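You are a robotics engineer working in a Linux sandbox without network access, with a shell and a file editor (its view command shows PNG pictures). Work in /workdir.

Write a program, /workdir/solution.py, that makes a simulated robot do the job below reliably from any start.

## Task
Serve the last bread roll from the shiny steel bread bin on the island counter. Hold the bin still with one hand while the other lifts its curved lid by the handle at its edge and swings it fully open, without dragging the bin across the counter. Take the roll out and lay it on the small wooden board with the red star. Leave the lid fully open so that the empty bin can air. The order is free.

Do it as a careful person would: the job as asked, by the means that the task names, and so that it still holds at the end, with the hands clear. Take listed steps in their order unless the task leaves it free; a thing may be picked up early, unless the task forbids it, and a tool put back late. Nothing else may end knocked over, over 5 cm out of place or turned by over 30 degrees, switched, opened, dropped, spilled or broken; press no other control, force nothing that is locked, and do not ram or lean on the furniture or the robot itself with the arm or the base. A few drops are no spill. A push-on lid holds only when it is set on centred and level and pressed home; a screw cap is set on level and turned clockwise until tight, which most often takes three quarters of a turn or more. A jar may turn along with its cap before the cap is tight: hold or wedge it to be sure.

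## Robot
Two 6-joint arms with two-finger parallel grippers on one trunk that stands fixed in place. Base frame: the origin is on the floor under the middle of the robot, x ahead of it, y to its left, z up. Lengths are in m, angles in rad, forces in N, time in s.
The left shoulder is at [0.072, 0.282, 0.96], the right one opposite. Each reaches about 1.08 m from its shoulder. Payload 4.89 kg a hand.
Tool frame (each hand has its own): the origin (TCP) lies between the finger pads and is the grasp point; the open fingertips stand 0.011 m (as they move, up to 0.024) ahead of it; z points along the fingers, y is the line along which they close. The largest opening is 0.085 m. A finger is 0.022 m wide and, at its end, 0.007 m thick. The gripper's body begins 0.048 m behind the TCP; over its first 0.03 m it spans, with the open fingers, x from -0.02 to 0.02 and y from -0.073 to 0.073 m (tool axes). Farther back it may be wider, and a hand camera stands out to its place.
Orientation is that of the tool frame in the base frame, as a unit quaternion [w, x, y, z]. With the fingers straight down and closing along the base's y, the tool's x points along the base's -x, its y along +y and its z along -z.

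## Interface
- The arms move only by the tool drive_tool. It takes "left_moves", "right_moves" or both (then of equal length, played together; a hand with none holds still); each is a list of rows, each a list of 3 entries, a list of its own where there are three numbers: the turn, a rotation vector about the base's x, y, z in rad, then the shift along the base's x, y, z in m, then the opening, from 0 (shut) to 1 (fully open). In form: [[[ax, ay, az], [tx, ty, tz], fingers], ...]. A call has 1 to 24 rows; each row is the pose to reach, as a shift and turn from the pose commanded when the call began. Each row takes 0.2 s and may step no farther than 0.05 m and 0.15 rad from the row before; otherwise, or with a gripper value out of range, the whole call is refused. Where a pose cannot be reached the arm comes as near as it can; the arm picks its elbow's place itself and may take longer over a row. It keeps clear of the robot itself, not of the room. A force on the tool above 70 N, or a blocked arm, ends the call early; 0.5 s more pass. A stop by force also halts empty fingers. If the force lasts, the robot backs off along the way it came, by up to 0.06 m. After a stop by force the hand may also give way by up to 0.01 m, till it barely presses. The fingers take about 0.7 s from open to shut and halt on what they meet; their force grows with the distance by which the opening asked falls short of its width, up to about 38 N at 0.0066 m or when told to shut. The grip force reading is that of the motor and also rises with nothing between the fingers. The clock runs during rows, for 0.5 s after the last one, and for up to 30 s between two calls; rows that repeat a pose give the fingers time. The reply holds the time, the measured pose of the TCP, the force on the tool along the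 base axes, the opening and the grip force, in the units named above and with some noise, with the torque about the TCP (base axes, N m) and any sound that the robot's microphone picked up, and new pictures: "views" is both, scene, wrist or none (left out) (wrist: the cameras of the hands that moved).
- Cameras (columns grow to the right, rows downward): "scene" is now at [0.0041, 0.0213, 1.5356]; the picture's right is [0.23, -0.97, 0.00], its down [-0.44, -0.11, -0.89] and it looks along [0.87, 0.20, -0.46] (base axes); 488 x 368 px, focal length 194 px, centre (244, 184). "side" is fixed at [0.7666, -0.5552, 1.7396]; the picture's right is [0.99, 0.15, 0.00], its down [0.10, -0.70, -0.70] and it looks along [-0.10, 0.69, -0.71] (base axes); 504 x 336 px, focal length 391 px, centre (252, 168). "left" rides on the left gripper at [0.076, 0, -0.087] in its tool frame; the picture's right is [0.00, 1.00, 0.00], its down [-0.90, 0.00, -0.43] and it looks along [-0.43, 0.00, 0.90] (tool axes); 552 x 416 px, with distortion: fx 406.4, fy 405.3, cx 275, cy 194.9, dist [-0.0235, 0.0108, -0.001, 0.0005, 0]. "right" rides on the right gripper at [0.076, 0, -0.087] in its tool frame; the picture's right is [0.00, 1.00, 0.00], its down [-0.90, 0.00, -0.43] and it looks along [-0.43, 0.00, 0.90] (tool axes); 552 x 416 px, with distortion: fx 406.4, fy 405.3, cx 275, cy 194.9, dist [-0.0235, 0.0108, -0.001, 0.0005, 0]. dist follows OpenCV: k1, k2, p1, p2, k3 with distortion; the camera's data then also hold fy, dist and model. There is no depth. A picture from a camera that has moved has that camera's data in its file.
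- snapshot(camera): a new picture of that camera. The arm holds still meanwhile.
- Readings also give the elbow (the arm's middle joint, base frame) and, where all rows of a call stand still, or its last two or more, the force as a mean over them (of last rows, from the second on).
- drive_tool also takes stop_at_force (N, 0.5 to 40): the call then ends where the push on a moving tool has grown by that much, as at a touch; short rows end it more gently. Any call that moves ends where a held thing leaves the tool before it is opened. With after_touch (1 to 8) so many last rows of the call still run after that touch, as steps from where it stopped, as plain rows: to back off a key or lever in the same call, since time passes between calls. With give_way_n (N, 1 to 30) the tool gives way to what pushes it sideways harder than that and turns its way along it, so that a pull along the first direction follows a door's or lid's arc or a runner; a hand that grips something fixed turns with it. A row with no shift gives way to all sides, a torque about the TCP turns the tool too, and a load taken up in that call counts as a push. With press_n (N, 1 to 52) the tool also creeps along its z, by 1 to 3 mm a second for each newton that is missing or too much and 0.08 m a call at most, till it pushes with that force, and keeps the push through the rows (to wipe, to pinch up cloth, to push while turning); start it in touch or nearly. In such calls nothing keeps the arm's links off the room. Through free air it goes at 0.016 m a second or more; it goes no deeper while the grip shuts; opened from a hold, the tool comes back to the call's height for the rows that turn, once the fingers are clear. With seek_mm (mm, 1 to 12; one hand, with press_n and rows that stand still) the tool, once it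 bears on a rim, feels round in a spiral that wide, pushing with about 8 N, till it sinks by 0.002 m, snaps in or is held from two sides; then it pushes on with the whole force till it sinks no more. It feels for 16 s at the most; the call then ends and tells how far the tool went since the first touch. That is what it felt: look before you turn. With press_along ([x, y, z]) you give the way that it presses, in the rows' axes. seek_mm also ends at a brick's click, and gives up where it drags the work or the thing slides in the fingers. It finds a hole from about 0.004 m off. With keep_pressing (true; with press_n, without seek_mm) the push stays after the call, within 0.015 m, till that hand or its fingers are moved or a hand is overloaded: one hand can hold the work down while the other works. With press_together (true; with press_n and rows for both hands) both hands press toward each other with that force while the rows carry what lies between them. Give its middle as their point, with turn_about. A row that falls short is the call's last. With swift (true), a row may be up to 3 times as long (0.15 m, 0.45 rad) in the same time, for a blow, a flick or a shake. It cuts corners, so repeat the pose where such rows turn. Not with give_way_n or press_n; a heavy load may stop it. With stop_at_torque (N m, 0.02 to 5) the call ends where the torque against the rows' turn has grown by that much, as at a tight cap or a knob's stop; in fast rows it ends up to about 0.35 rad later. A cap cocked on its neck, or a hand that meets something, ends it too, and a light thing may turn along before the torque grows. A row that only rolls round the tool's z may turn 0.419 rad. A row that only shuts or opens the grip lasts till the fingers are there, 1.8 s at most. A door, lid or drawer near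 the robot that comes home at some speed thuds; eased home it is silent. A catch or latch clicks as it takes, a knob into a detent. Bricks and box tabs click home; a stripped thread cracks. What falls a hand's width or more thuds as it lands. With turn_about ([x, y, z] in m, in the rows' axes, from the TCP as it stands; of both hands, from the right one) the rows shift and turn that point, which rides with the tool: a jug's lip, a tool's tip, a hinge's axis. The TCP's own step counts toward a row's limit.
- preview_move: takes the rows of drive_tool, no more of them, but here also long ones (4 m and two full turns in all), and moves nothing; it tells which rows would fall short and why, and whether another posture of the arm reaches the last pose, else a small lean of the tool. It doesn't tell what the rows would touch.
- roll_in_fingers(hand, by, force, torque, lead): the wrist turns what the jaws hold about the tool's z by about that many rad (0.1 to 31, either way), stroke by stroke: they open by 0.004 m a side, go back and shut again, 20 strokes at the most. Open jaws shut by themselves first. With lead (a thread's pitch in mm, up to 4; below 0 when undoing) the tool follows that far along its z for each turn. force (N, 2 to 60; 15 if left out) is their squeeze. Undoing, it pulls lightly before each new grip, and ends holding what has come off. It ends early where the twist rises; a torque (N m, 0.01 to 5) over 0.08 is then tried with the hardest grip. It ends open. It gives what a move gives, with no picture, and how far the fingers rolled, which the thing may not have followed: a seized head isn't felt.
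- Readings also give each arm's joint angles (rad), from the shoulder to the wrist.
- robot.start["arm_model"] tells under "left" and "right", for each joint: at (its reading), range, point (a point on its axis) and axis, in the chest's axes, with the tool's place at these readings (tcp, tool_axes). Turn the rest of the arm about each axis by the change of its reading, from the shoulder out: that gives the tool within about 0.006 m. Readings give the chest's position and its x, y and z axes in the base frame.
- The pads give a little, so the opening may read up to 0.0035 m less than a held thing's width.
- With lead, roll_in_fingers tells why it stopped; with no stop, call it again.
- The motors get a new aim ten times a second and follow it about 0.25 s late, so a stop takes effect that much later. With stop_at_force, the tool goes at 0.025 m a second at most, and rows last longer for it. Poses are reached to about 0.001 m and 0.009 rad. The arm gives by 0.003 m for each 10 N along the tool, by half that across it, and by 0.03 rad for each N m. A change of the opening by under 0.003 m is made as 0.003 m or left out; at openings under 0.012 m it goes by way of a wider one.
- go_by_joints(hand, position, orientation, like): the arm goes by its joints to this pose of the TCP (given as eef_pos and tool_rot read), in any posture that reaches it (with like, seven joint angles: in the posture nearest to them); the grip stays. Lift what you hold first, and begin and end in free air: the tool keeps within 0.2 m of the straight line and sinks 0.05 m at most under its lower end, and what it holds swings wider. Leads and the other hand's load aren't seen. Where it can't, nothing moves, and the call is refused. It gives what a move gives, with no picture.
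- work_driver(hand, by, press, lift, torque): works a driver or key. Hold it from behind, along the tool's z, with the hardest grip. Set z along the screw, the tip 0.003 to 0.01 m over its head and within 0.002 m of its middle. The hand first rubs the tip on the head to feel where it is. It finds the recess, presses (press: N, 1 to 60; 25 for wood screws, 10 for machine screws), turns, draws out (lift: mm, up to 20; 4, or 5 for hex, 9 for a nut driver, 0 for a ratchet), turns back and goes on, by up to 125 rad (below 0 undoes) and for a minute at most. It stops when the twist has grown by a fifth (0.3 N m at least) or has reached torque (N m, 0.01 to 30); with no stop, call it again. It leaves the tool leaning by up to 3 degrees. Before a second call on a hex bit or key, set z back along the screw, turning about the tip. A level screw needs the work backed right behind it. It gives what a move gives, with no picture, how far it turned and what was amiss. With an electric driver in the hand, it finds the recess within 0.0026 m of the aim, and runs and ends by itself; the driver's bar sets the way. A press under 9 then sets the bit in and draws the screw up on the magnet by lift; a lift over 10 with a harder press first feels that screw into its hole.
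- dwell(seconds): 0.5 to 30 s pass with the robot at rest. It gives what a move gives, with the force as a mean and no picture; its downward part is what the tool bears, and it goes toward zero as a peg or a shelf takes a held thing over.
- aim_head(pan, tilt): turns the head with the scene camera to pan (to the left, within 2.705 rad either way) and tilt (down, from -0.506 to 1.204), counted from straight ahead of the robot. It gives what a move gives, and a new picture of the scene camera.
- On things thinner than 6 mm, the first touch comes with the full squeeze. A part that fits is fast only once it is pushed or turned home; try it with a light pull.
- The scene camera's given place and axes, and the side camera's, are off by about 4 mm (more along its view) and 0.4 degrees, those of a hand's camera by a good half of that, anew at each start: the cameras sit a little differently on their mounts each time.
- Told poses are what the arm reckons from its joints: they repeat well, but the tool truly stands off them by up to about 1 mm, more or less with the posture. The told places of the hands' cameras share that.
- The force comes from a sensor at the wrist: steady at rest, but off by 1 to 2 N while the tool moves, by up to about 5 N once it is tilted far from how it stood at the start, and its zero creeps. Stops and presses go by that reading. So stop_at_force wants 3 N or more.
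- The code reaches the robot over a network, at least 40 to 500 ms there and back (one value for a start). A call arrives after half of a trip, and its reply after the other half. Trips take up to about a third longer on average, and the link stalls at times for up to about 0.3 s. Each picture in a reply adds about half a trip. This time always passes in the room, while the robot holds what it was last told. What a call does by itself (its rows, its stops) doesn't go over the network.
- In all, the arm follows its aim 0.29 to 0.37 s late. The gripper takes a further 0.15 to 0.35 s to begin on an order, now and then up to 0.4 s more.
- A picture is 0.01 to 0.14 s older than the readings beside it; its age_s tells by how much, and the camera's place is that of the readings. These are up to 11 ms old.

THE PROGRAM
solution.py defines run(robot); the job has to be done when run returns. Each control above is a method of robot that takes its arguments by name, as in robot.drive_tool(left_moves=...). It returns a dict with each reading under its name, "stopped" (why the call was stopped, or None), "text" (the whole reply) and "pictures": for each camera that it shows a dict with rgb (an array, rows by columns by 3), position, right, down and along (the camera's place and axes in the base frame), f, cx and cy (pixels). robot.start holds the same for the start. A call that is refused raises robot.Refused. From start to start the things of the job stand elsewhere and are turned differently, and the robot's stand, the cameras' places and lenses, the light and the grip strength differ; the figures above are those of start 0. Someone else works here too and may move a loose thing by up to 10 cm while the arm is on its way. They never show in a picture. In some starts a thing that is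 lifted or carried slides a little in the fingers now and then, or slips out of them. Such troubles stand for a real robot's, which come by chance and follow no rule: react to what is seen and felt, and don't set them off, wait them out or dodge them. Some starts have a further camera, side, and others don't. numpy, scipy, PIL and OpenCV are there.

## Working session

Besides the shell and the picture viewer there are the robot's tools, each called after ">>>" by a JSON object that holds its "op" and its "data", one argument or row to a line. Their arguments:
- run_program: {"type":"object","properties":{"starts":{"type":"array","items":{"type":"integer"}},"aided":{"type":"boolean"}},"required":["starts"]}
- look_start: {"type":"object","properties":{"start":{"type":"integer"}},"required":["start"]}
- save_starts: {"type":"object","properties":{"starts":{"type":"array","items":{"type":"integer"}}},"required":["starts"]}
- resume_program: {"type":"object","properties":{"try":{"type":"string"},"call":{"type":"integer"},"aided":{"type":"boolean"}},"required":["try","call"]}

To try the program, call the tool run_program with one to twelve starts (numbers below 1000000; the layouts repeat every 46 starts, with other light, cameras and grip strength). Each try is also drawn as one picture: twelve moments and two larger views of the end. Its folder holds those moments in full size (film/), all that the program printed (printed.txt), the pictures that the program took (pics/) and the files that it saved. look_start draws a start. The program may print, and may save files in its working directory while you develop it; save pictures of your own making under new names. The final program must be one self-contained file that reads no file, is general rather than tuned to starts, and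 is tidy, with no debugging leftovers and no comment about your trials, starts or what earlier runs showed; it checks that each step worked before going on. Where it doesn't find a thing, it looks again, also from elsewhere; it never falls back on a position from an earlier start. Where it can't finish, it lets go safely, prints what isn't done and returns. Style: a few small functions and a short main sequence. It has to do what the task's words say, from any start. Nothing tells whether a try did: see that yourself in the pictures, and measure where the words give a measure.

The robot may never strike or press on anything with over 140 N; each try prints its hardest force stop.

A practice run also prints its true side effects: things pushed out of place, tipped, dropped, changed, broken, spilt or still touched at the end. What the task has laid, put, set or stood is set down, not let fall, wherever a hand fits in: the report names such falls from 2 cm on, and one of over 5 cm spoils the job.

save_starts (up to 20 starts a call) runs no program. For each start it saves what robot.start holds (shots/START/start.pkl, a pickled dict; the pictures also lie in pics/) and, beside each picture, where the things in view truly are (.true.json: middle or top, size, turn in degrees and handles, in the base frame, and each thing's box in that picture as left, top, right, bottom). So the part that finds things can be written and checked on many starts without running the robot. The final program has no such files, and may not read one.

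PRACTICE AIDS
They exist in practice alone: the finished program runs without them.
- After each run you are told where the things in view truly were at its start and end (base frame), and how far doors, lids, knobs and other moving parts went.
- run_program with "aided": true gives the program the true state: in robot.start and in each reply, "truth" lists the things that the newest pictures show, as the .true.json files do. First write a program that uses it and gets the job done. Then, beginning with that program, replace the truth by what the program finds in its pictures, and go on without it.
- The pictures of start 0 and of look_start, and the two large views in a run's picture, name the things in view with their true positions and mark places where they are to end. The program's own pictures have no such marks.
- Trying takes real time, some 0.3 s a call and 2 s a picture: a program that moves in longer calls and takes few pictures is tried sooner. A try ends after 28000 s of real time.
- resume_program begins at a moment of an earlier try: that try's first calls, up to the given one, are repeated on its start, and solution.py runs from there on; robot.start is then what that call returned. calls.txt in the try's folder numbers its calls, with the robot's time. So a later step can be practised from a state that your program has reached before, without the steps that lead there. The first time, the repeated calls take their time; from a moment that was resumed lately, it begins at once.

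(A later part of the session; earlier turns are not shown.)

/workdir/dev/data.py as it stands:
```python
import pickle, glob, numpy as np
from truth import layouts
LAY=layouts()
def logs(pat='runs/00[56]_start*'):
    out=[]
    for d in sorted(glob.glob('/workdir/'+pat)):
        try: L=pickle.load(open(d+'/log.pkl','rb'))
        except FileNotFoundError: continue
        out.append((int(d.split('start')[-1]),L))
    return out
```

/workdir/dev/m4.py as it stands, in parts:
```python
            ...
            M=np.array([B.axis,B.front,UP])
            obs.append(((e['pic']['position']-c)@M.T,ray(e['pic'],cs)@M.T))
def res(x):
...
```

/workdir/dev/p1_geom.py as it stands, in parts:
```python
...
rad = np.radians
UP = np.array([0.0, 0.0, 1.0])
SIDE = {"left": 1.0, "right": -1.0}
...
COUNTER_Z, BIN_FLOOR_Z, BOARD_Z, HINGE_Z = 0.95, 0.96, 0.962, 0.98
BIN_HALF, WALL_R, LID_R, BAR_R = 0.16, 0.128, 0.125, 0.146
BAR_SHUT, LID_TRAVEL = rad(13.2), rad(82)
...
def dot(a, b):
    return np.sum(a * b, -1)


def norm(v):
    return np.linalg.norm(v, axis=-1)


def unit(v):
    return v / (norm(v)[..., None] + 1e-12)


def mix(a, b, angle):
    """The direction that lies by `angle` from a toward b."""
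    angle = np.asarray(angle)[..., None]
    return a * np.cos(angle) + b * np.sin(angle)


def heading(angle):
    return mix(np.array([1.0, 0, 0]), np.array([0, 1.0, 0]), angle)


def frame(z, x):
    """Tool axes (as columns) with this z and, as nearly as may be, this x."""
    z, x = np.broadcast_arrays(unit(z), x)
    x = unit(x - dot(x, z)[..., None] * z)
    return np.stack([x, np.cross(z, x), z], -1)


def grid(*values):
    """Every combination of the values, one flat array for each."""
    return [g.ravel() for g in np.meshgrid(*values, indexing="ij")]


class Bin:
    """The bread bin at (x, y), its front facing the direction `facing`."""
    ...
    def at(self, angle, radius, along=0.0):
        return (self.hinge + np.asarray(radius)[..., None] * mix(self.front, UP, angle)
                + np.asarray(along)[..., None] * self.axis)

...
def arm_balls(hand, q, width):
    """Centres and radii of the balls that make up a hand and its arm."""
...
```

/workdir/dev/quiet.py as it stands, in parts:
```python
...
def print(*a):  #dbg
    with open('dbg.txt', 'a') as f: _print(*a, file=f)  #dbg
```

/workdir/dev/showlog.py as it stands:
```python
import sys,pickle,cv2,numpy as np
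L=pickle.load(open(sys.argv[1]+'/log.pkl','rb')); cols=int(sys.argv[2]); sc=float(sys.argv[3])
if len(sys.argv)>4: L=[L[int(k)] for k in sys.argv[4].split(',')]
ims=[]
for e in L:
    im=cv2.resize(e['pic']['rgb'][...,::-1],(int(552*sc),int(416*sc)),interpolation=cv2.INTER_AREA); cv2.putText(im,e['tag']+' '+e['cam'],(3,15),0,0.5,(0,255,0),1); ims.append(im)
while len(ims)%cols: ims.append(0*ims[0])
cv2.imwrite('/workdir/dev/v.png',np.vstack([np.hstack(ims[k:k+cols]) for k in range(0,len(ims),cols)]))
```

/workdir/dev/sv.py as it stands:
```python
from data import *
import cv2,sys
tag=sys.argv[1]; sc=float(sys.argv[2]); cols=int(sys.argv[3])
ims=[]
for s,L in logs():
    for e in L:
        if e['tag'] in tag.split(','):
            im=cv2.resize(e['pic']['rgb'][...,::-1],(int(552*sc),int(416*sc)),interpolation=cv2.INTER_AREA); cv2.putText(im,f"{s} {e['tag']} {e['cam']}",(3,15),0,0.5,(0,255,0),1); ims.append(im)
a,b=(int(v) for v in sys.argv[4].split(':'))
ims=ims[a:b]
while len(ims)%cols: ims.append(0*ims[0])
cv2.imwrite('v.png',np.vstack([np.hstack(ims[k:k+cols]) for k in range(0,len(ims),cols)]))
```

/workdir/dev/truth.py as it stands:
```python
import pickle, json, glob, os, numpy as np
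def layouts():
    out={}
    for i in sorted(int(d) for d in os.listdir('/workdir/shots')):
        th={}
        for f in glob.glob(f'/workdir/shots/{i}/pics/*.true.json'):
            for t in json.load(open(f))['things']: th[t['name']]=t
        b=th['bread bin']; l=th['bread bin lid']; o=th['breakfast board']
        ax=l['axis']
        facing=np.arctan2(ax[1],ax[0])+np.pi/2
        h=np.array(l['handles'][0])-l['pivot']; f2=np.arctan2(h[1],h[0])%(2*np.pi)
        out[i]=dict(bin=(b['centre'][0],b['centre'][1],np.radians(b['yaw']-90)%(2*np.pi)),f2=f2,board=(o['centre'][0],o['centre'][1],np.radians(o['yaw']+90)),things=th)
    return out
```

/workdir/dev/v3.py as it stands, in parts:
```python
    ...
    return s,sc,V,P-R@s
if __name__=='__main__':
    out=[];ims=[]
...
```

```bash
cd /workdir/dev && cat > p4_view.py <<'E'
from p3_motion import *  #dev


# ---------------------------------------------------------------- seeing

class View:
    """A picture without lens distortion, its camera, and where the robot's own parts hide things."""

    def __init__(self, picture, shift=0.0, robot_balls=()):
        self.eye = np.array(picture["position"]) + shift
        self.axes = np.array([picture["right"], picture["down"], picture["along"]])
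        self.K = np.array([[picture["f"], 0, picture["cx"]], [0, picture.get("fy", picture["f"]), picture["cy"]], [0, 0, 1]])
        self.rgb = cv2.undistort(picture["rgb"], self.K, np.array(picture.get("dist", np.zeros(5)))).astype(np.float32)
        self.free = np.pad(np.ones(np.subtract(self.rgb.shape[:2], 12), np.float32), 6)
        shell = unit(np.random.default_rng(0).normal(size=(80, 3)))
        for centres, radii in robot_balls:
            for centre, radius in zip(centres, radii + 0.005):
                if (centre - self.eye) @ self.axes[2] > radius + 0.005:
                    cv2.fillConvexPoly(self.free, cv2.convexHull(self.pixels(centre + radius * shell).astype(np.int32)), 0)

    def pixels(self, points):
        p = (points - self.eye).astype(np.float32) @ (self.K @ self.axes).T.astype(np.float32)
        return p[..., :2] / np.maximum(p[..., 2:], 1e-3)

    def sample(self, image, points):
        """The image's values where these points appear; 0 outside it."""
        uv = self.pixels(points).reshape(-1, points.shape[-2], 2)
        return cv2.remap(image, uv, None, cv2.INTER_LINEAR).reshape(points.shape[:-1] + image.shape[2:])

    def edges(self, spread):
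        """Each pixel's edge as a vector at twice the gradient's angle, weak and strong edges alike."""
        down, right = np.gradient(blur(np.log(self.rgb + 20), 0.9), axis=(0, 1))
        field = np.stack([(right ** 2 - down ** 2).sum(-1), (2 * right * down).sum(-1)], -1)
        return blur(field * (self.free / (blur(norm(field), 3) + 3e-4))[..., None], spread)

    def agreement(self, field, points, tangents):
        """How well the picture's edges run along these tangents at these points."""
        u, v = np.moveaxis(self.pixels(points + 0.001 * tangents) - self.pixels(points), -1, 0)
        e = self.sample(field, points)
        return (e[..., 0] * (v * v - u * u) - 2 * e[..., 1] * u * v) / (u * u + v * v + 1e-6)


def blur(image, sigma):
    return cv2.GaussianBlur(image, (0, 0), sigma)


def climb(score, start, steps, rounds=3):
    """The nearby peak of a score, found on ever finer grids, and its height."""
    offsets = np.stack(grid(*[np.arange(-3, 4)] * len(start)), -1) * steps
    for k in range(rounds):
        tries = start + offsets / 3 ** k
        scores = score(tries)
        start = tries[scores.argmax()]
    return start, scores.max()


def strokes(ends, count):
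    """Points along straight strokes, given by their ends, and the tangents there."""
    a, b = np.moveaxis(np.array(ends, float), -2, 0)
    share = (np.arange(count)[:, None, None] + 0.5) / count
    return (a + share * (b - a)).reshape(-1, 3), np.tile(unit(b - a), (count, 1))


def mount_error(picture, p, R):
    """How far a hand's camera sits off its told place (tool axes), from where it sees the open finger pads."""
    x, inner, rubber, outer, root, tip = 0.0112, 0.0427, 0.0444, 0.0494, -0.0261, 0.0085
    pad = np.array([[(x, outer, root), (x, outer, tip)], [(x, rubber, root), (x, rubber, tip)],
                    [(x, rubber, tip), (x, outer, tip)], [(x, rubber, root), (x, outer, root)],
                    [(0.008, inner, 0.0115), (-0.006, inner, 0.0115)], [(-0.0106, inner, -0.014), (-0.0106, inner, 0.0045)]])
    points, tangents = strokes(np.vstack([pad, pad * [1, -1, 1]]), 10)
    view, error = View(picture), np.zeros(3)
    for spread, step in ((3, 0.0025), (0.7, 0.0005)):
        field = view.edges(spread)
        error, height = climb(lambda e: view.agreement(field, p + (points - e[:, None]) @ R.T, tangents @ R.T).mean(-1), error, step)
    print('   mount', np.round(error, 4), '%.2f' % height)  #dbg
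    return error if height > 1 else np.zeros(3)
E
cat > ov.py <<'E'
import p4_view
from p4_view import *
from data import *
p4_view.print=lambda *a:None
def tool(now,h): return np.array(now[h+'_eef_pos']),Rotation.from_quat(np.roll(now[h+'_tool_rot'],-1)).as_matrix()
def mounts(L): return {e['cam']:mount_error(e['pic'],*tool(e['now'],e['cam'])) for e in L if e['tag']=='survey'}
def mkview(e,M=None):
    now=e['now']; balls=[arm_balls(h,np.delete(now[h+'_joint angles'],2),e['width'][h]) for h in SIDE]
    return View(e['pic'],tool(now,e['cam'])[1]@M[e['cam']] if M and e['cam'] in M else 0,balls)
def poly(im,V,P,col,sc):
    uv=(V.pixels(P)+0.5)*sc-0.5
    cv2.polylines(im,[np.round(np.clip(uv,-1e4,1e4)*16).astype(np.int32)],False,col,1,cv2.LINE_AA,4)
def dots(im,V,P,col,sc):
    for uv in np.clip((V.pixels(P.reshape(-1,3))+0.5)*sc,-1e4,1e4): cv2.circle(im,tuple(uv.astype(int)),1,col,-1)
def show(V,sc): return cv2.resize((255*(V.rgb[...,::-1]/255)**0.8).astype(np.uint8),None,fx=sc,fy=sc,interpolation=cv2.INTER_CUBIC)
def save(ims,cols):
    h=max(i.shape[0] for i in ims); w=max(i.shape[1] for i in ims)
    ims=[np.pad(i,((0,h-i.shape[0]),(0,w-i.shape[1]),(0,0))) for i in ims]
    while len(ims)%cols: ims.append(0*ims[0])
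    cv2.imwrite('/workdir/dev/v.png',np.vstack([np.hstack(ims[k:k+cols]) for k in range(0,len(ims),cols)]))
E
cat > v2.py <<'E'
from ov import *
f,h=np.meshgrid(np.arange(-0.16,0.16,0.0005),np.arange(0.15,-0.04,-0.0005))
S=np.zeros(f.shape); W=S.copy()
r2,a2=np.meshgrid(np.arange(0.11,0.145,0.0005),np.arange(0.135,0.175,0.0005)); S2=np.zeros((4,)+r2.shape); W2=S2.copy()
z3,a3=np.meshgrid(np.arange(-0.035,0.0,0.0005),np.arange(0.135,0.175,0.0005)); S3=np.zeros(z3.shape); W3=S3.copy()
for s,L in logs():
    B=Bin(*LAY[s%46]['bin']); M=mounts(L)
    for e in L:
        if e['tag'] not in ('survey','hold','grasp'): continue
        V=mkview(e,M); F=V.edges(0.5); fr=V.free
        for a in (-0.12,-0.07,0.07,0.12):
            P=B.hinge+f[...,None]*B.front+h[...,None]*UP+a*B.axis
            N=unit(f[...,None]*B.front+np.maximum(h,0)[...,None]*UP)
            w=V.sample(fr,P)*(dot(unit(V.eye-P),N)>0.15)
            S+=w*V.agreement(F,P,B.axis); W+=w
        for end in (1,-1):
            for an in rad(np.arange(20,161,10)):
                P=B.at(np.full(r2.shape,an),r2,end*a2); N=mix(B.front,UP,an)
                w=V.sample(fr,P)*(dot(unit(V.eye-P),N)>0.15); k=int((V.eye-B.hinge)@B.axis*end>0.16)+2*(e['tag']=='hold')
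                S2[k]+=w*V.agreement(F,P,mix(UP,-B.front,an)); W2[k]+=w
            if (V.eye-B.hinge)@B.axis*end>0.17:
              for ff in (-0.08,-0.04,0,0.04,0.08):
                P=B.hinge+ff*B.front+z3[...,None]*UP+end*a3[...,None]*B.axis; w=V.sample(fr,P); S3+=w*V.agreement(F,P,B.front); W3+=w
M=S/(W+3)
im=cv2.resize(np.clip(M*140,0,255).astype(np.uint8),None,fx=2.6,fy=2.6); im=cv2.applyColorMap(im,cv2.COLORMAP_TURBO)
M2=np.hstack([*(S2/(W2+3)),S3/(W3+3)]); im2=cv2.applyColorMap(cv2.resize(np.clip(M2*140,0,255).astype(np.uint8),None,fx=4.6,fy=4.6),cv2.COLORMAP_TURBO)
im2=np.pad(im2,((0,0),(0,im.shape[1]-im2.shape[1]),(0,0)))
cv2.imwrite('v.png',np.vstack([im,im2]))
from scipy.ndimage import maximum_filter
pk=(M==maximum_filter(M,11))&(M>0.8)&(np.abs(np.hypot(f,np.maximum(h,0))-0.123)<0.012)
for i,j in sorted(zip(*np.nonzero(pk)),key=lambda ij:np.arctan2(h[ij],f[ij])): print('f %.4f h %.4f r %.4f ang %.1f  %.2f'%(f[i,j],h[i,j],np.hypot(f[i,j],h[i,j]),np.degrees(np.arctan2(h[i,j],f[i,j])),M[i,j]))
for k in range(4):
    m=S2[k]/(W2[k]+3); pk=(m==maximum_filter(m,7))&(m>0.6)
    print(k,['%.4f %.4f %.2f'%(r2[i,j],a2[i,j],m[i,j]) for i,j in zip(*np.nonzero(pk))])
m=S3/(W3+3); pk=(m==maximum_filter(m,7))&(m>0.6); print(['%.4f %.4f %.2f'%(z3[i,j],a3[i,j],m[i,j]) for i,j in zip(*np.nonzero(pk))])
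E
time python3 v2.py
```

```text
f -0.1180 h -0.0020 r 0.1180 ang -179.0  1.31
f -0.1140 h -0.0120 r 0.1146 ang -174.0  1.24
f 0.1125 h -0.0395 r 0.1192 ang -19.3  0.92
f 0.1200 h -0.0350 r 0.1250 ang -16.3  1.27
f 0.1235 h -0.0205 r 0.1252 ang -9.4  1.42
f 0.1285 h 0.0030 r 0.1285 ang 1.3  0.92
f 0.1205 h 0.0350 r 0.1255 ang 16.2  1.27
f 0.1065 h 0.0675 r 0.1261 ang 32.4  1.38
f 0.0835 h 0.0930 r 0.1250 ang 48.1  1.27
f 0.0545 h 0.1120 r 0.1246 ang 64.1  0.99
f 0.0215 h 0.1230 r 0.1249 ang 80.1  1.24
f -0.0135 h 0.1230 r 0.1237 ang 96.3  1.13
f -0.0335 h 0.1140 r 0.1188 ang 106.4  1.02
f -0.0630 h 0.0985 r 0.1169 ang 122.6  1.30
f -0.0850 h 0.0805 r 0.1171 ang 136.6  1.67
f -0.1070 h 0.0685 r 0.1270 ang 147.4  1.13
f -0.1030 h 0.0590 r 0.1187 ang 150.2  1.14
f -0.1040 h 0.0545 r 0.1174 ang 152.3  1.13
f -0.1030 h 0.0440 r 0.1120 ang 156.9  1.04
f -0.1145 h 0.0290 r 0.1181 ang 165.8  0.84
f -0.1270 h 0.0265 r 0.1297 ang 168.2  1.32
f -0.1200 h 0.0135 r 0.1208 ang 173.6  1.20
f -0.1250 h 0.0110 r 0.1255 ang 175.0  1.62
0 ['0.1285 0.1500 1.31', '0.1215 0.1615 1.03', '0.1130 0.1620 0.83']
1 ['0.1155 0.1495 0.93', '0.1255 0.1500 0.77', '0.1195 0.1535 0.93', '0.1300 0.1535 0.76', '0.1280 0.1605 1.65']
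2 []
3 ['0.1100 0.1380 0.65', '0.1125 0.1385 0.68', '0.1170 0.1430 0.65', '0.1215 0.1455 0.62', '0.1240 0.1485 0.65', '0.1155 0.1510 0.80', '0.1280 0.1605 1.11', '0.1360 0.1675 0.86']
['-0.0185 0.1605 1.95', '-0.0115 0.1695 0.83']
real	0m18.136s
user	0m16.994s
sys	0m0.943s
```

View /workdir/dev/v.png

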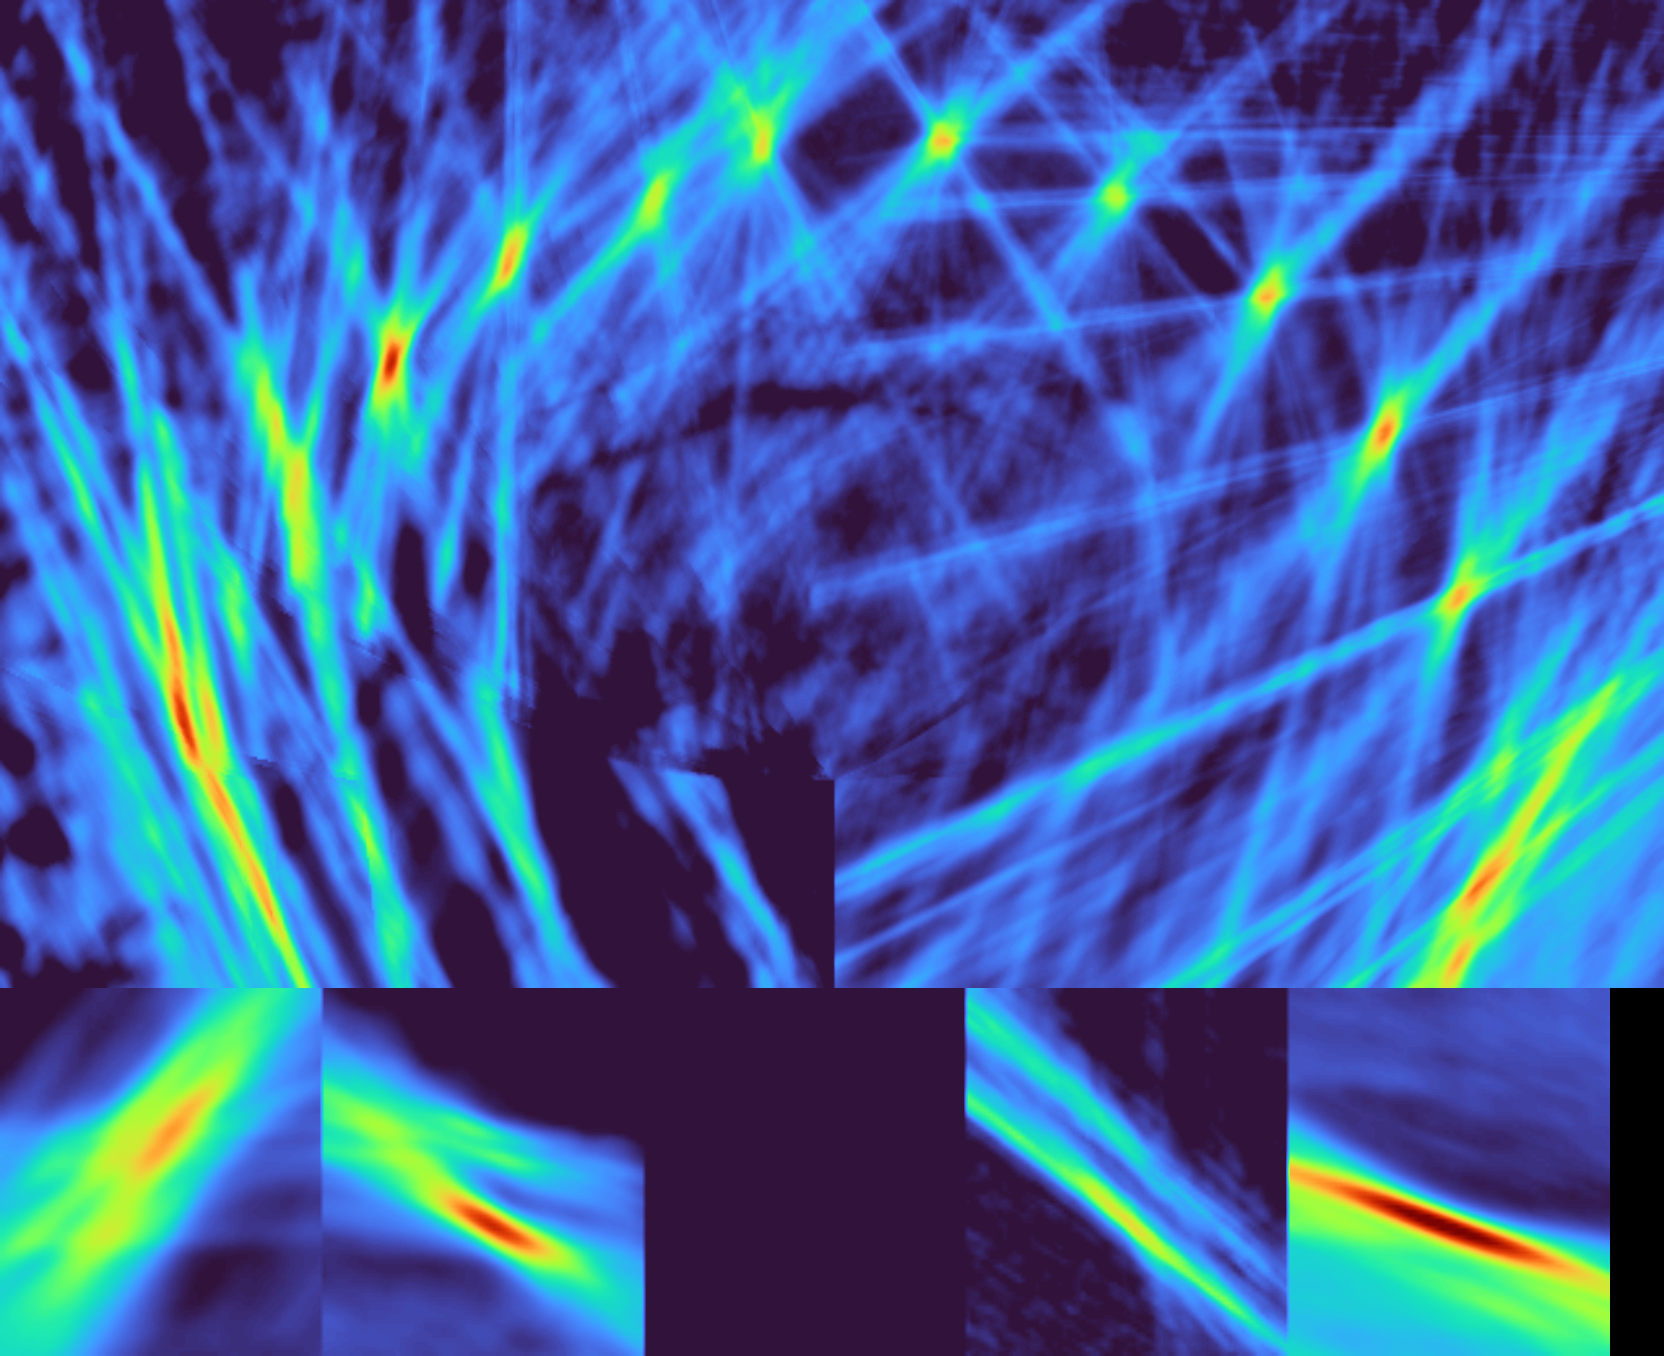

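```bash
cd /workdir/dev && cat > p5_find.py <<'E'
from p4_view import *  #dev


Edges = namedtuple("Edges", "points tangents faces radius")


def bin_edges(opened=0.0):
    """The bin's edges in its own frame, each seen only from the side it faces; the handle's have a thickness."""
    bin_, parts = Bin(0, 0, 0), []

    def add(ends, count, face, radius=0.0):
        points, tangents = strokes(ends, count)
        parts.append((points, tangents, np.tile(np.broadcast_to(face, (len(ends), 3)), (count, 1)), np.full(len(points), radius)))

    lid, back = opened + rad(np.arange(0.2, 100, 16)), rad(np.arange(106.4, 170, 15.2))
    for angles, radius in ((lid, LID_R), (back[back > lid[-1]], 0.1175)):
        add(bin_.at(angles[:, None], radius, [-0.15, 0.15]), 5, mix(bin_.front, UP, angles))
    arc = rad(np.arange(0, 180, 15))
    for s in (1, -1):
        add([[(0.124 * s, -0.15, BIN_FLOOR_Z), (0.124 * s, 0.15, BIN_FLOOR_Z)]], 5, s * bin_.front)
        add([[(-0.12, 0.1605 * s, 0.961), (0.12, 0.1605 * s, 0.961)]], 8, s * bin_.axis)
        radial = mix(bin_.front, UP, arc + rad(7.5))
        for along, face in ((0.151, radial), (0.1605, radial), (0.1605, s * bin_.axis)):
            add(bin_.at(arc[:, None] + rad([0, 15]), WALL_R + 0.001, s * along), 1, face)
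        bar = BAR_SHUT + opened
        outward = mix(bin_.front, UP, bar) + 0.5 * UP
        add([bin_.at(bar, BAR_R, [-0.033, 0.033])], 5, outward, 0.0045 * s)
        add(bin_.at(bar, [0.128, 0.14], [[-0.038], [0.038]]), 2, outward, 0.0045 * s)
    return Edges(*map(np.concatenate, zip(*parts)))


def edge_score(views, edges, spread):
    """A function that tells, for poses (x, y, yaw), how well the views show these edges; spread is in metres."""
    scales = [view.K[0, 0] * view.axes[2, 2] / (COUNTER_Z - view.eye[2]) for view in views]
    fields = [view.edges(max(0.6, spread * view.scale)) for view in views]

    def score(poses, seen=False):
        turn = np.swapaxes(frame(UP, heading(poses[:, 2])), 1, 2)
        points, tangents, faces = edges.points @ turn + poses[:, None] * [1, 1, 0], edges.tangents @ turn, edges.faces @ turn
        total = 0
        for view, field in zip(views, fields):
            sight = unit(view.eye - points)
            outline = points + edges.radius[:, None] * unit(np.cross(sight, tangents))
            value = view.sample(view.free, outline) if seen else view.agreement(field, outline, tangents)
            total = total + (value * (dot(faces, sight) > 0.1)).sum(-1)
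        return total
    return score
E
cat > v5.py <<'E'
from ov import *
from p5_find import *
import time
E=bin_edges(); print(len(E.points))
def setscale(V,p): V.scale=V.K[0,0]/norm(V.eye-[p[0],p[1],1.03]); return V
def refine(views,pose,levels):
    for spread in levels:
        sc=edge_score([setscale(V,pose) for V in views],E,spread)
        pose,h=climb(sc,pose,spread*np.array([1,1,6]),2)
    return pose,h,sc(pose[None],True)[0]
def err(p,t): 
    B=Bin(*t); d=np.r_[p[:2]-t[:2],0]; return '%5.1f %5.1f %5.2f'%(1000*d@B.front,1000*d@B.axis,np.degrees((p[2]-t[2]+np.pi)%(2*np.pi)-np.pi))
if __name__=='__main__':
  for s,L in logs():
    t=np.array(LAY[s%46]['bin']); M=mounts(L); t0=time.time()
    views=[mkview(e,M) for e in L if e['tag']=='survey']
    sc=edge_score([setscale(V,[0.85,0.2]) for V in views],E,0.007)
    x,y=grid(np.arange(0.65,1.05,0.015),np.arange(-0.1,0.5,0.015))
    poses=np.array([np.stack([x,y,np.full(len(x),a)],-1) for a in rad(np.arange(0,180,6))])
    S=np.array([sc(p) for p in poses]).ravel(); poses=poses.reshape(-1,3); t1=time.time()
    c=[]
    for k in range(3):
        p=poses[S.argmax()]; hs=S.max(); S[(norm(poses[:,:2]-p[:2])<0.025)&(np.abs(np.sin(poses[:,2]-p[2]))<0.2)]=0
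        for flip in (0,np.pi): c.append((*refine(views,p+[0,0,flip],(0.005,0.002,0.001)),hs))
    c.sort(key=lambda v:-v[1]); p=c[0][0]
    close=[mkview(e,M) for e in L if e['tag'] in('hold','grasp')]
    p2,h2,n2=refine(close,p,(0.002,0.0006)); p3,h3,n3=refine(close+views,p,(0.002,0.0006))
    print(s,err(p,t),'| %.0f/%.0f'%c[0][1:3],[round(v[1]) for v in c[1:]],'|',err(p2,t),'%.0f/%.0f'%(h2,n2),'|',err(p3,t),'t %.1f %.1f'%(t1-t0,time.time()-t1))
E
time python3 v5.py
```

```text
real	0m58.053s
user	0m54.237s
sys	0m3.603s
```

```bash
cd /workdir/dev && sed -i 's/^p4_view.print=lambda \*a:None$//' ov.py && sed -i 's/^def mounts(L): return \(.*\)$/def mounts(L):\n    with contextlib.redirect_stdout(None): return \1/; s/^import p4_view$/import contextlib/' ov.py && time python3 v5.py
```

```text
176
1  -0.0   0.0  0.11 | 254/209 [254, 159, 159, 146, 137] |  -0.6  -0.2  0.11 83/70 |  -0.2  -0.1  0.02 t 2.2 1.7
27  -1.7   0.0 -0.61 | 273/208 [272, 201, 201, 195, 178] |  -1.9   1.0 -0.77 86/71 |  -1.8   0.3 -0.61 t 2.2 1.7
5  -1.4   0.4  0.26 | 238/190 [238, 115, 115, 91, 81] |  -1.0   0.0  0.19 95/75 |  -1.2  -0.1  0.19 t 2.2 1.7
10  -0.4  -1.1 -0.18 | 252/234 [252, 252, 176, 176, 176] |  -0.2  -0.5 -0.70 86/72 |  -0.1  -0.8 -0.38 t 2.1 1.7
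12   0.2  -0.4 -0.24 | 206/194 [206, 144, 144, 123, 103] |   0.4  -0.6 -0.17 79/66 |   0.2  -0.4 -0.24 t 2.1 1.7
15   3.3   1.7 -0.33 | 191/188 [190, 190, 125, 125, 125] |   0.7  -0.8 -0.59 81/76 |   3.3   1.7 -0.33 t 2.0 1.7
17  -1.0  -1.0 -0.04 | 208/190 [207, 166, 130, 130, 93] |  -1.3  -0.3 -0.18 88/71 |  -1.0  -0.5 -0.04 t 2.0 1.7
21   0.6   0.4  0.00 | 249/215 [249, 208, 114, 114, 114] |   0.9   0.0 -0.05 80/69 |   0.9   0.0  0.00 t 2.0 1.7
24   0.6   0.3  0.19 | 245/203 [245, 182, 139, 138, 101] |   0.6  -1.0  0.21 111/84 |   0.4  -0.5  0.21 t 2.0 1.8
28  -0.5   0.0  0.49 | 216/190 [125, 125, 104, 100, 87] |   0.9  -2.2 -1.50 69/70 |  -0.5  -0.0  0.47 t 2.0 1.7
4  -2.1  -0.2 -0.14 | 222/189 [222, 120, 119, 118, 85] |  -2.1   1.1 -0.46 95/71 |  -2.0   0.8 -0.16 t 2.1 1.7
46   2.7   1.3  0.04 | 248/220 [248, 248, 148, 148, 148] |   1.5   0.0 -0.03 103/71 |   2.3   0.3  0.27 t 2.0 1.7
59   1.4  -0.4 -0.08 | 239/206 [239, 147, 147, 138, 116] |   0.4   0.1  0.31 66/71 |   1.4  -0.0 -0.01 t 2.1 1.7
6  -0.0   0.3  0.30 | 208/215 [208, 208, 133, 133, 133] |   0.3   2.5 -0.71 73/68 |  -0.2   0.4  0.26 t 2.2 1.7
77  -0.4  -0.2 -0.14 | 289/221 [289, 289, 199, 199, 199] |  -1.0   0.5  0.25 75/71 |  -0.5   0.1  0.03 t 2.0 1.6
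real	0m58.973s
user	0m54.932s
sys	0m3.507s
```

```bash
cd /workdir/dev && python3 sv.py roll 0.7 5 0:20 && cp v.png v_a.png && python3 showlog.py ../runs/007_start46 4 0.8
```

```text
(no output)
```

View /workdir/dev/v_a.png

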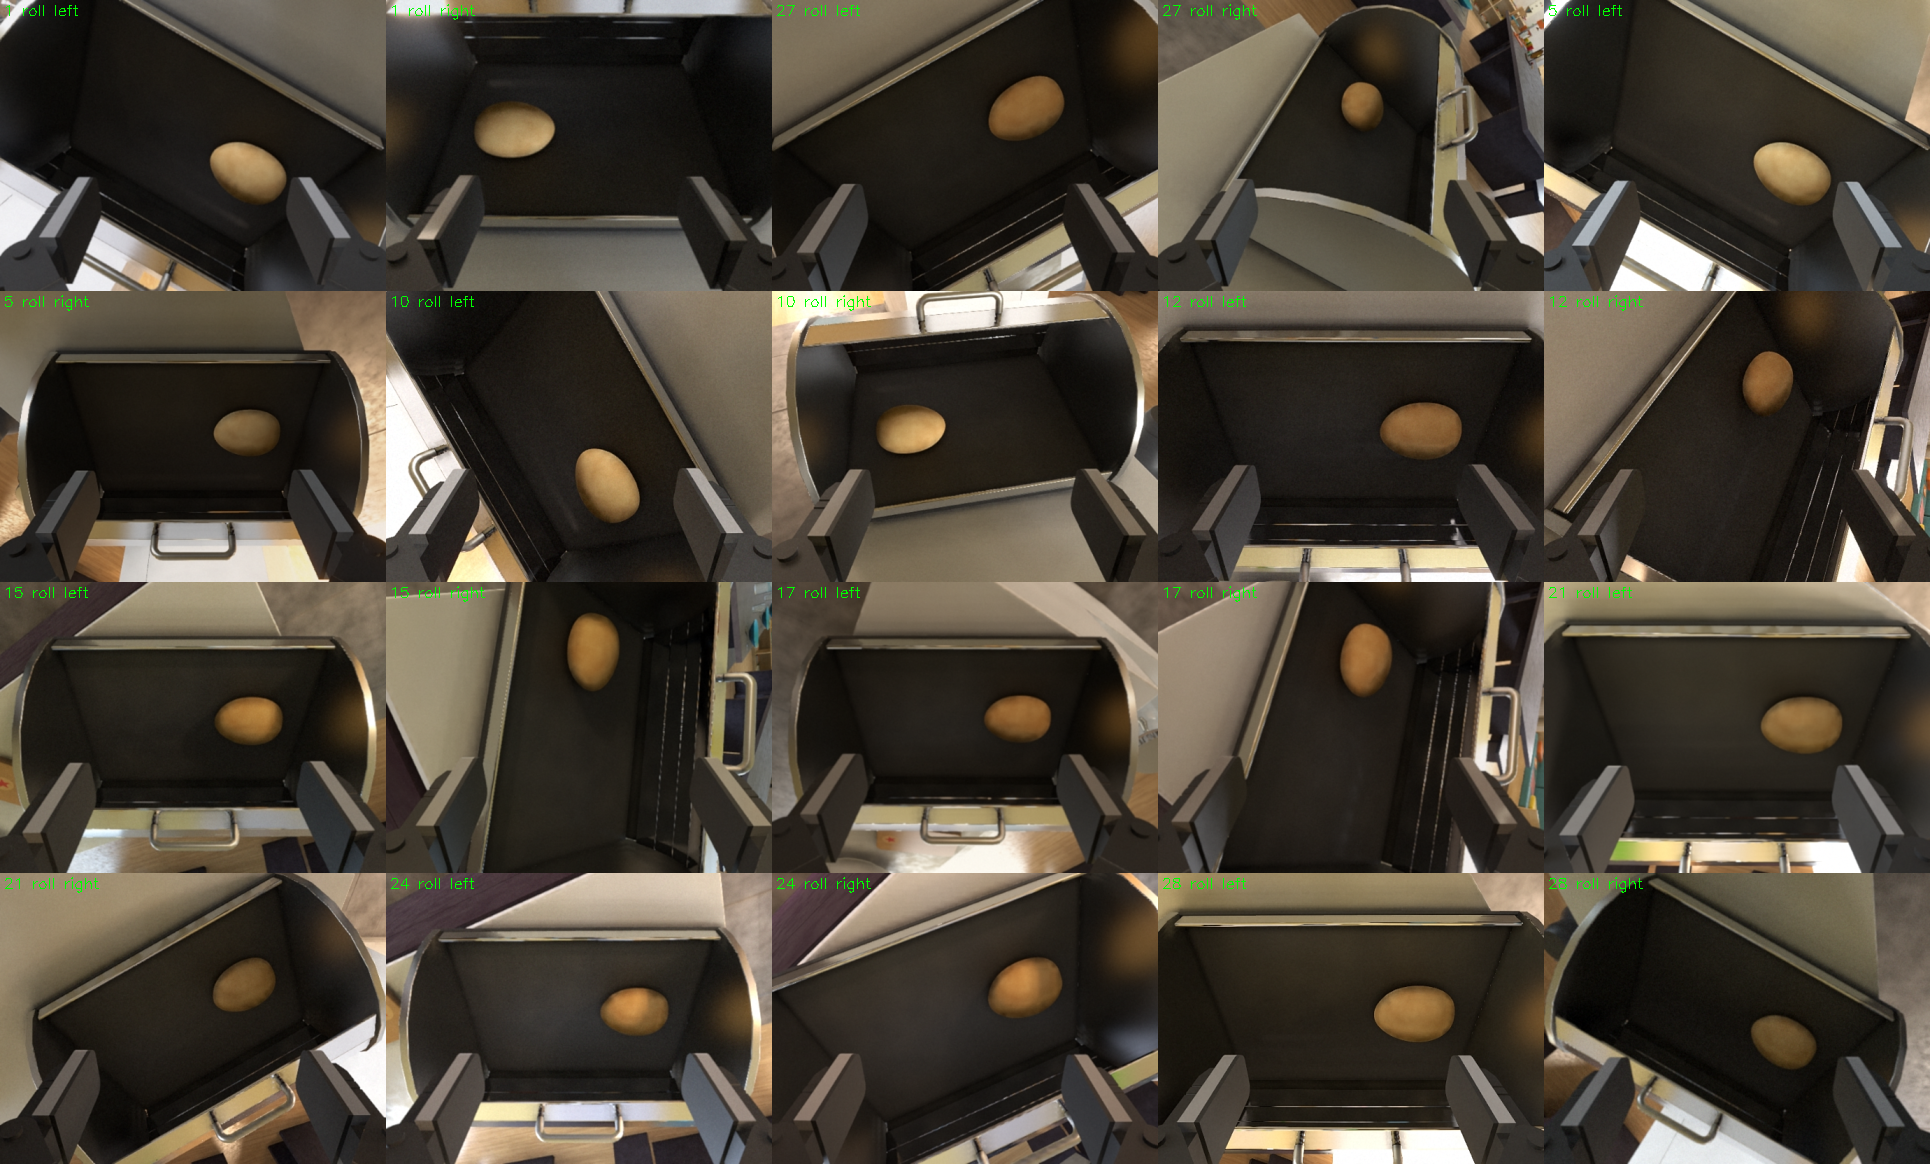

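View /workdir/dev/v.png

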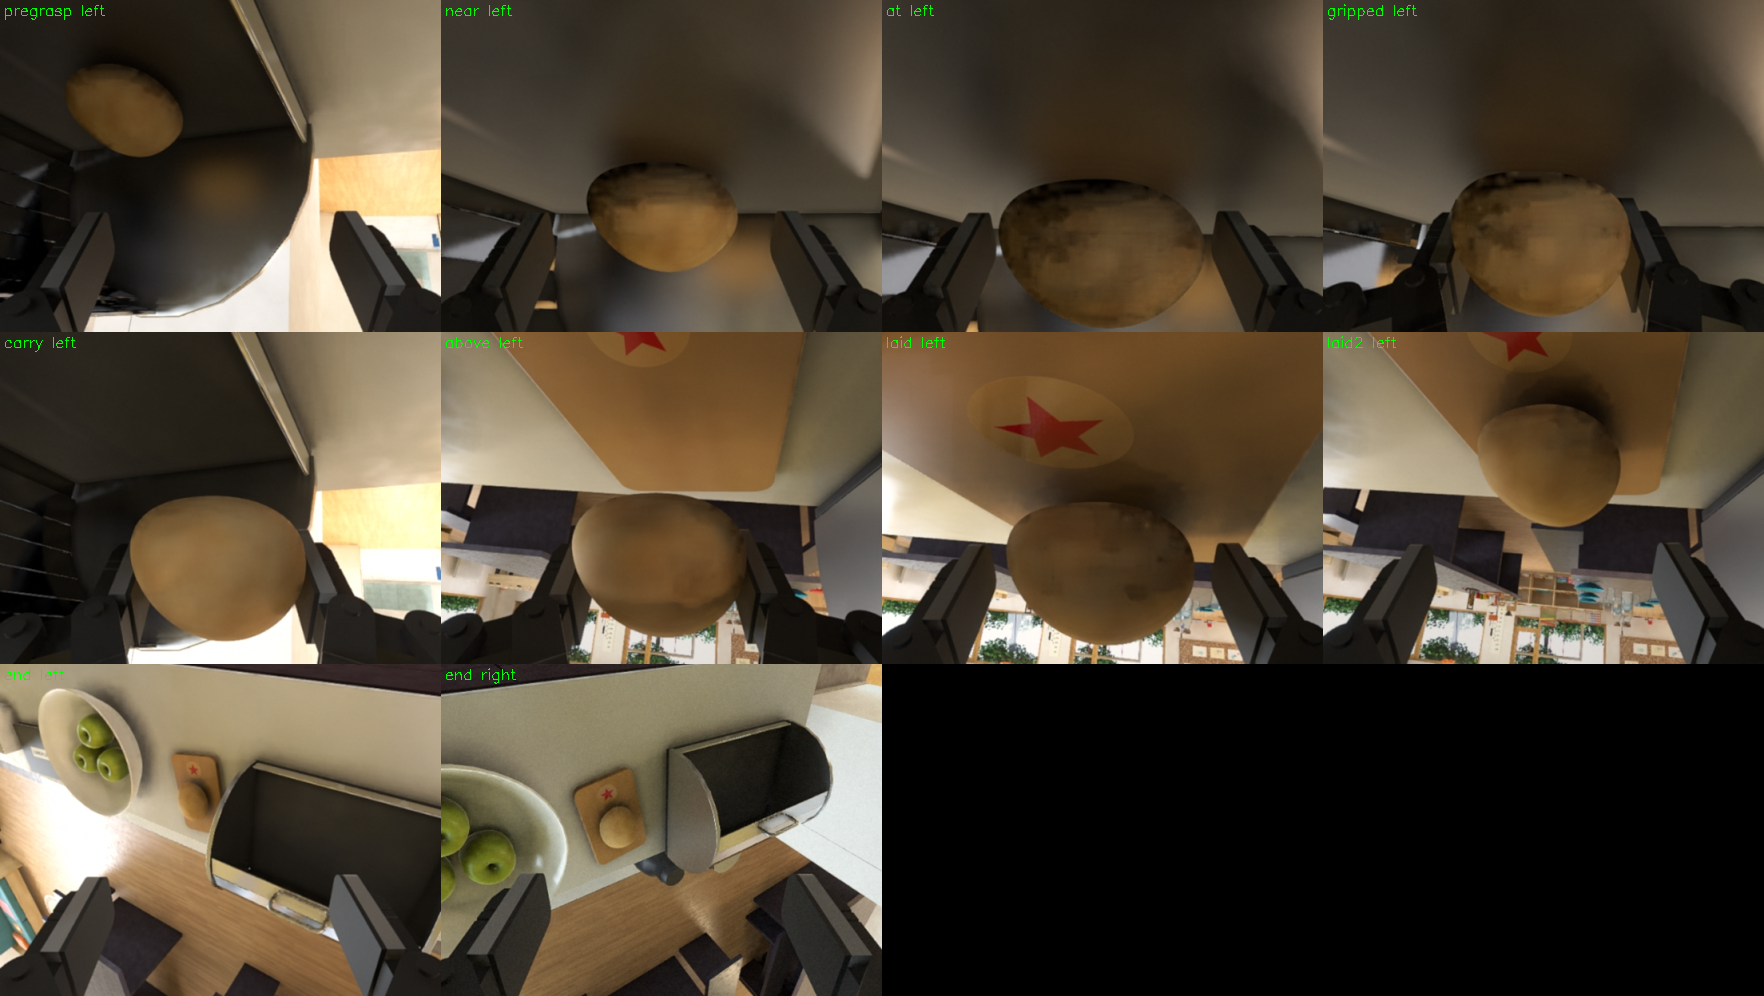

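```bash
cd /workdir/dev && cat > v6.py <<'E'
from ov import *
ims=[]
for s,L in logs():
    M=mounts(L); b=LAY[s%46]['board']
    for e in L:
        if e['tag']=='survey' and e['cam']=='right':
            V=mkview(e,M); u,v=np.meshgrid(np.arange(-0.12,0.12,0.00075),np.arange(-0.08,0.08,0.00075))
            P=np.array([b[0],b[1],BOARD_Z])+u[...,None]*heading(b[2])+v[...,None]*heading(b[2]+np.pi/2)
            im=V.sample(V.rgb,P); red=np.log(im[...,0]+10)-np.log(im[...,1]+10); m=red>0.8
            lg=lambda c:np.round([np.log((c[0]+10)/(c[2]+10)),np.log((c[0]+10)/(c[1]+10))],2)
            print(s,'star',u[m].mean().round(4),v[m].mean().round(4),m.sum(),lg(np.median(im[m],0)),'board',lg(im[107,160]),'counter',lg(np.median(im[:10].reshape(-1,3),0)),end=' ')
            im=im[...,::-1].astype(np.uint8).copy(); cv2.rectangle(im,(40,33),(280,180),(0,255,0),1); ims.append(im)
    for e in L:
        if e['tag']=='roll':
            t=[x for x in e['truth'] if x['name']=='bread roll']
            if t:
                V=mkview(e,M); c=V.sample(blur(V.rgb,3),np.array([t[0]['centre']]))[0]; print('roll',lg(c),t[0]['size'],end=' '); break
    print()
save(ims,5)
for i in range(0,34,3): print(i,[ (k,v.get('centre',v.get('top')),v.get('size')) for k,v in LAY[i]['things'].items() if 'bin' not in k and 'board' not in k])
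E
python3 v6.py
```

```text
1 star 0.057 0.0014 207 [1.14 1.02] board [0.9  0.32] counter [0.2  0.06] Traceback (most recent call last):
  File "/workdir/dev/v6.py", line 17, in <module>
    V=mkview(e,M); c=V.sample(blur(V.rgb,3),np.array([t[0]['centre']]))[0]; print('roll',lg(c),t[0]['size'],end=' '); break
                                                                                               ~~~~^^^^^^^^
KeyError: 'size'
```

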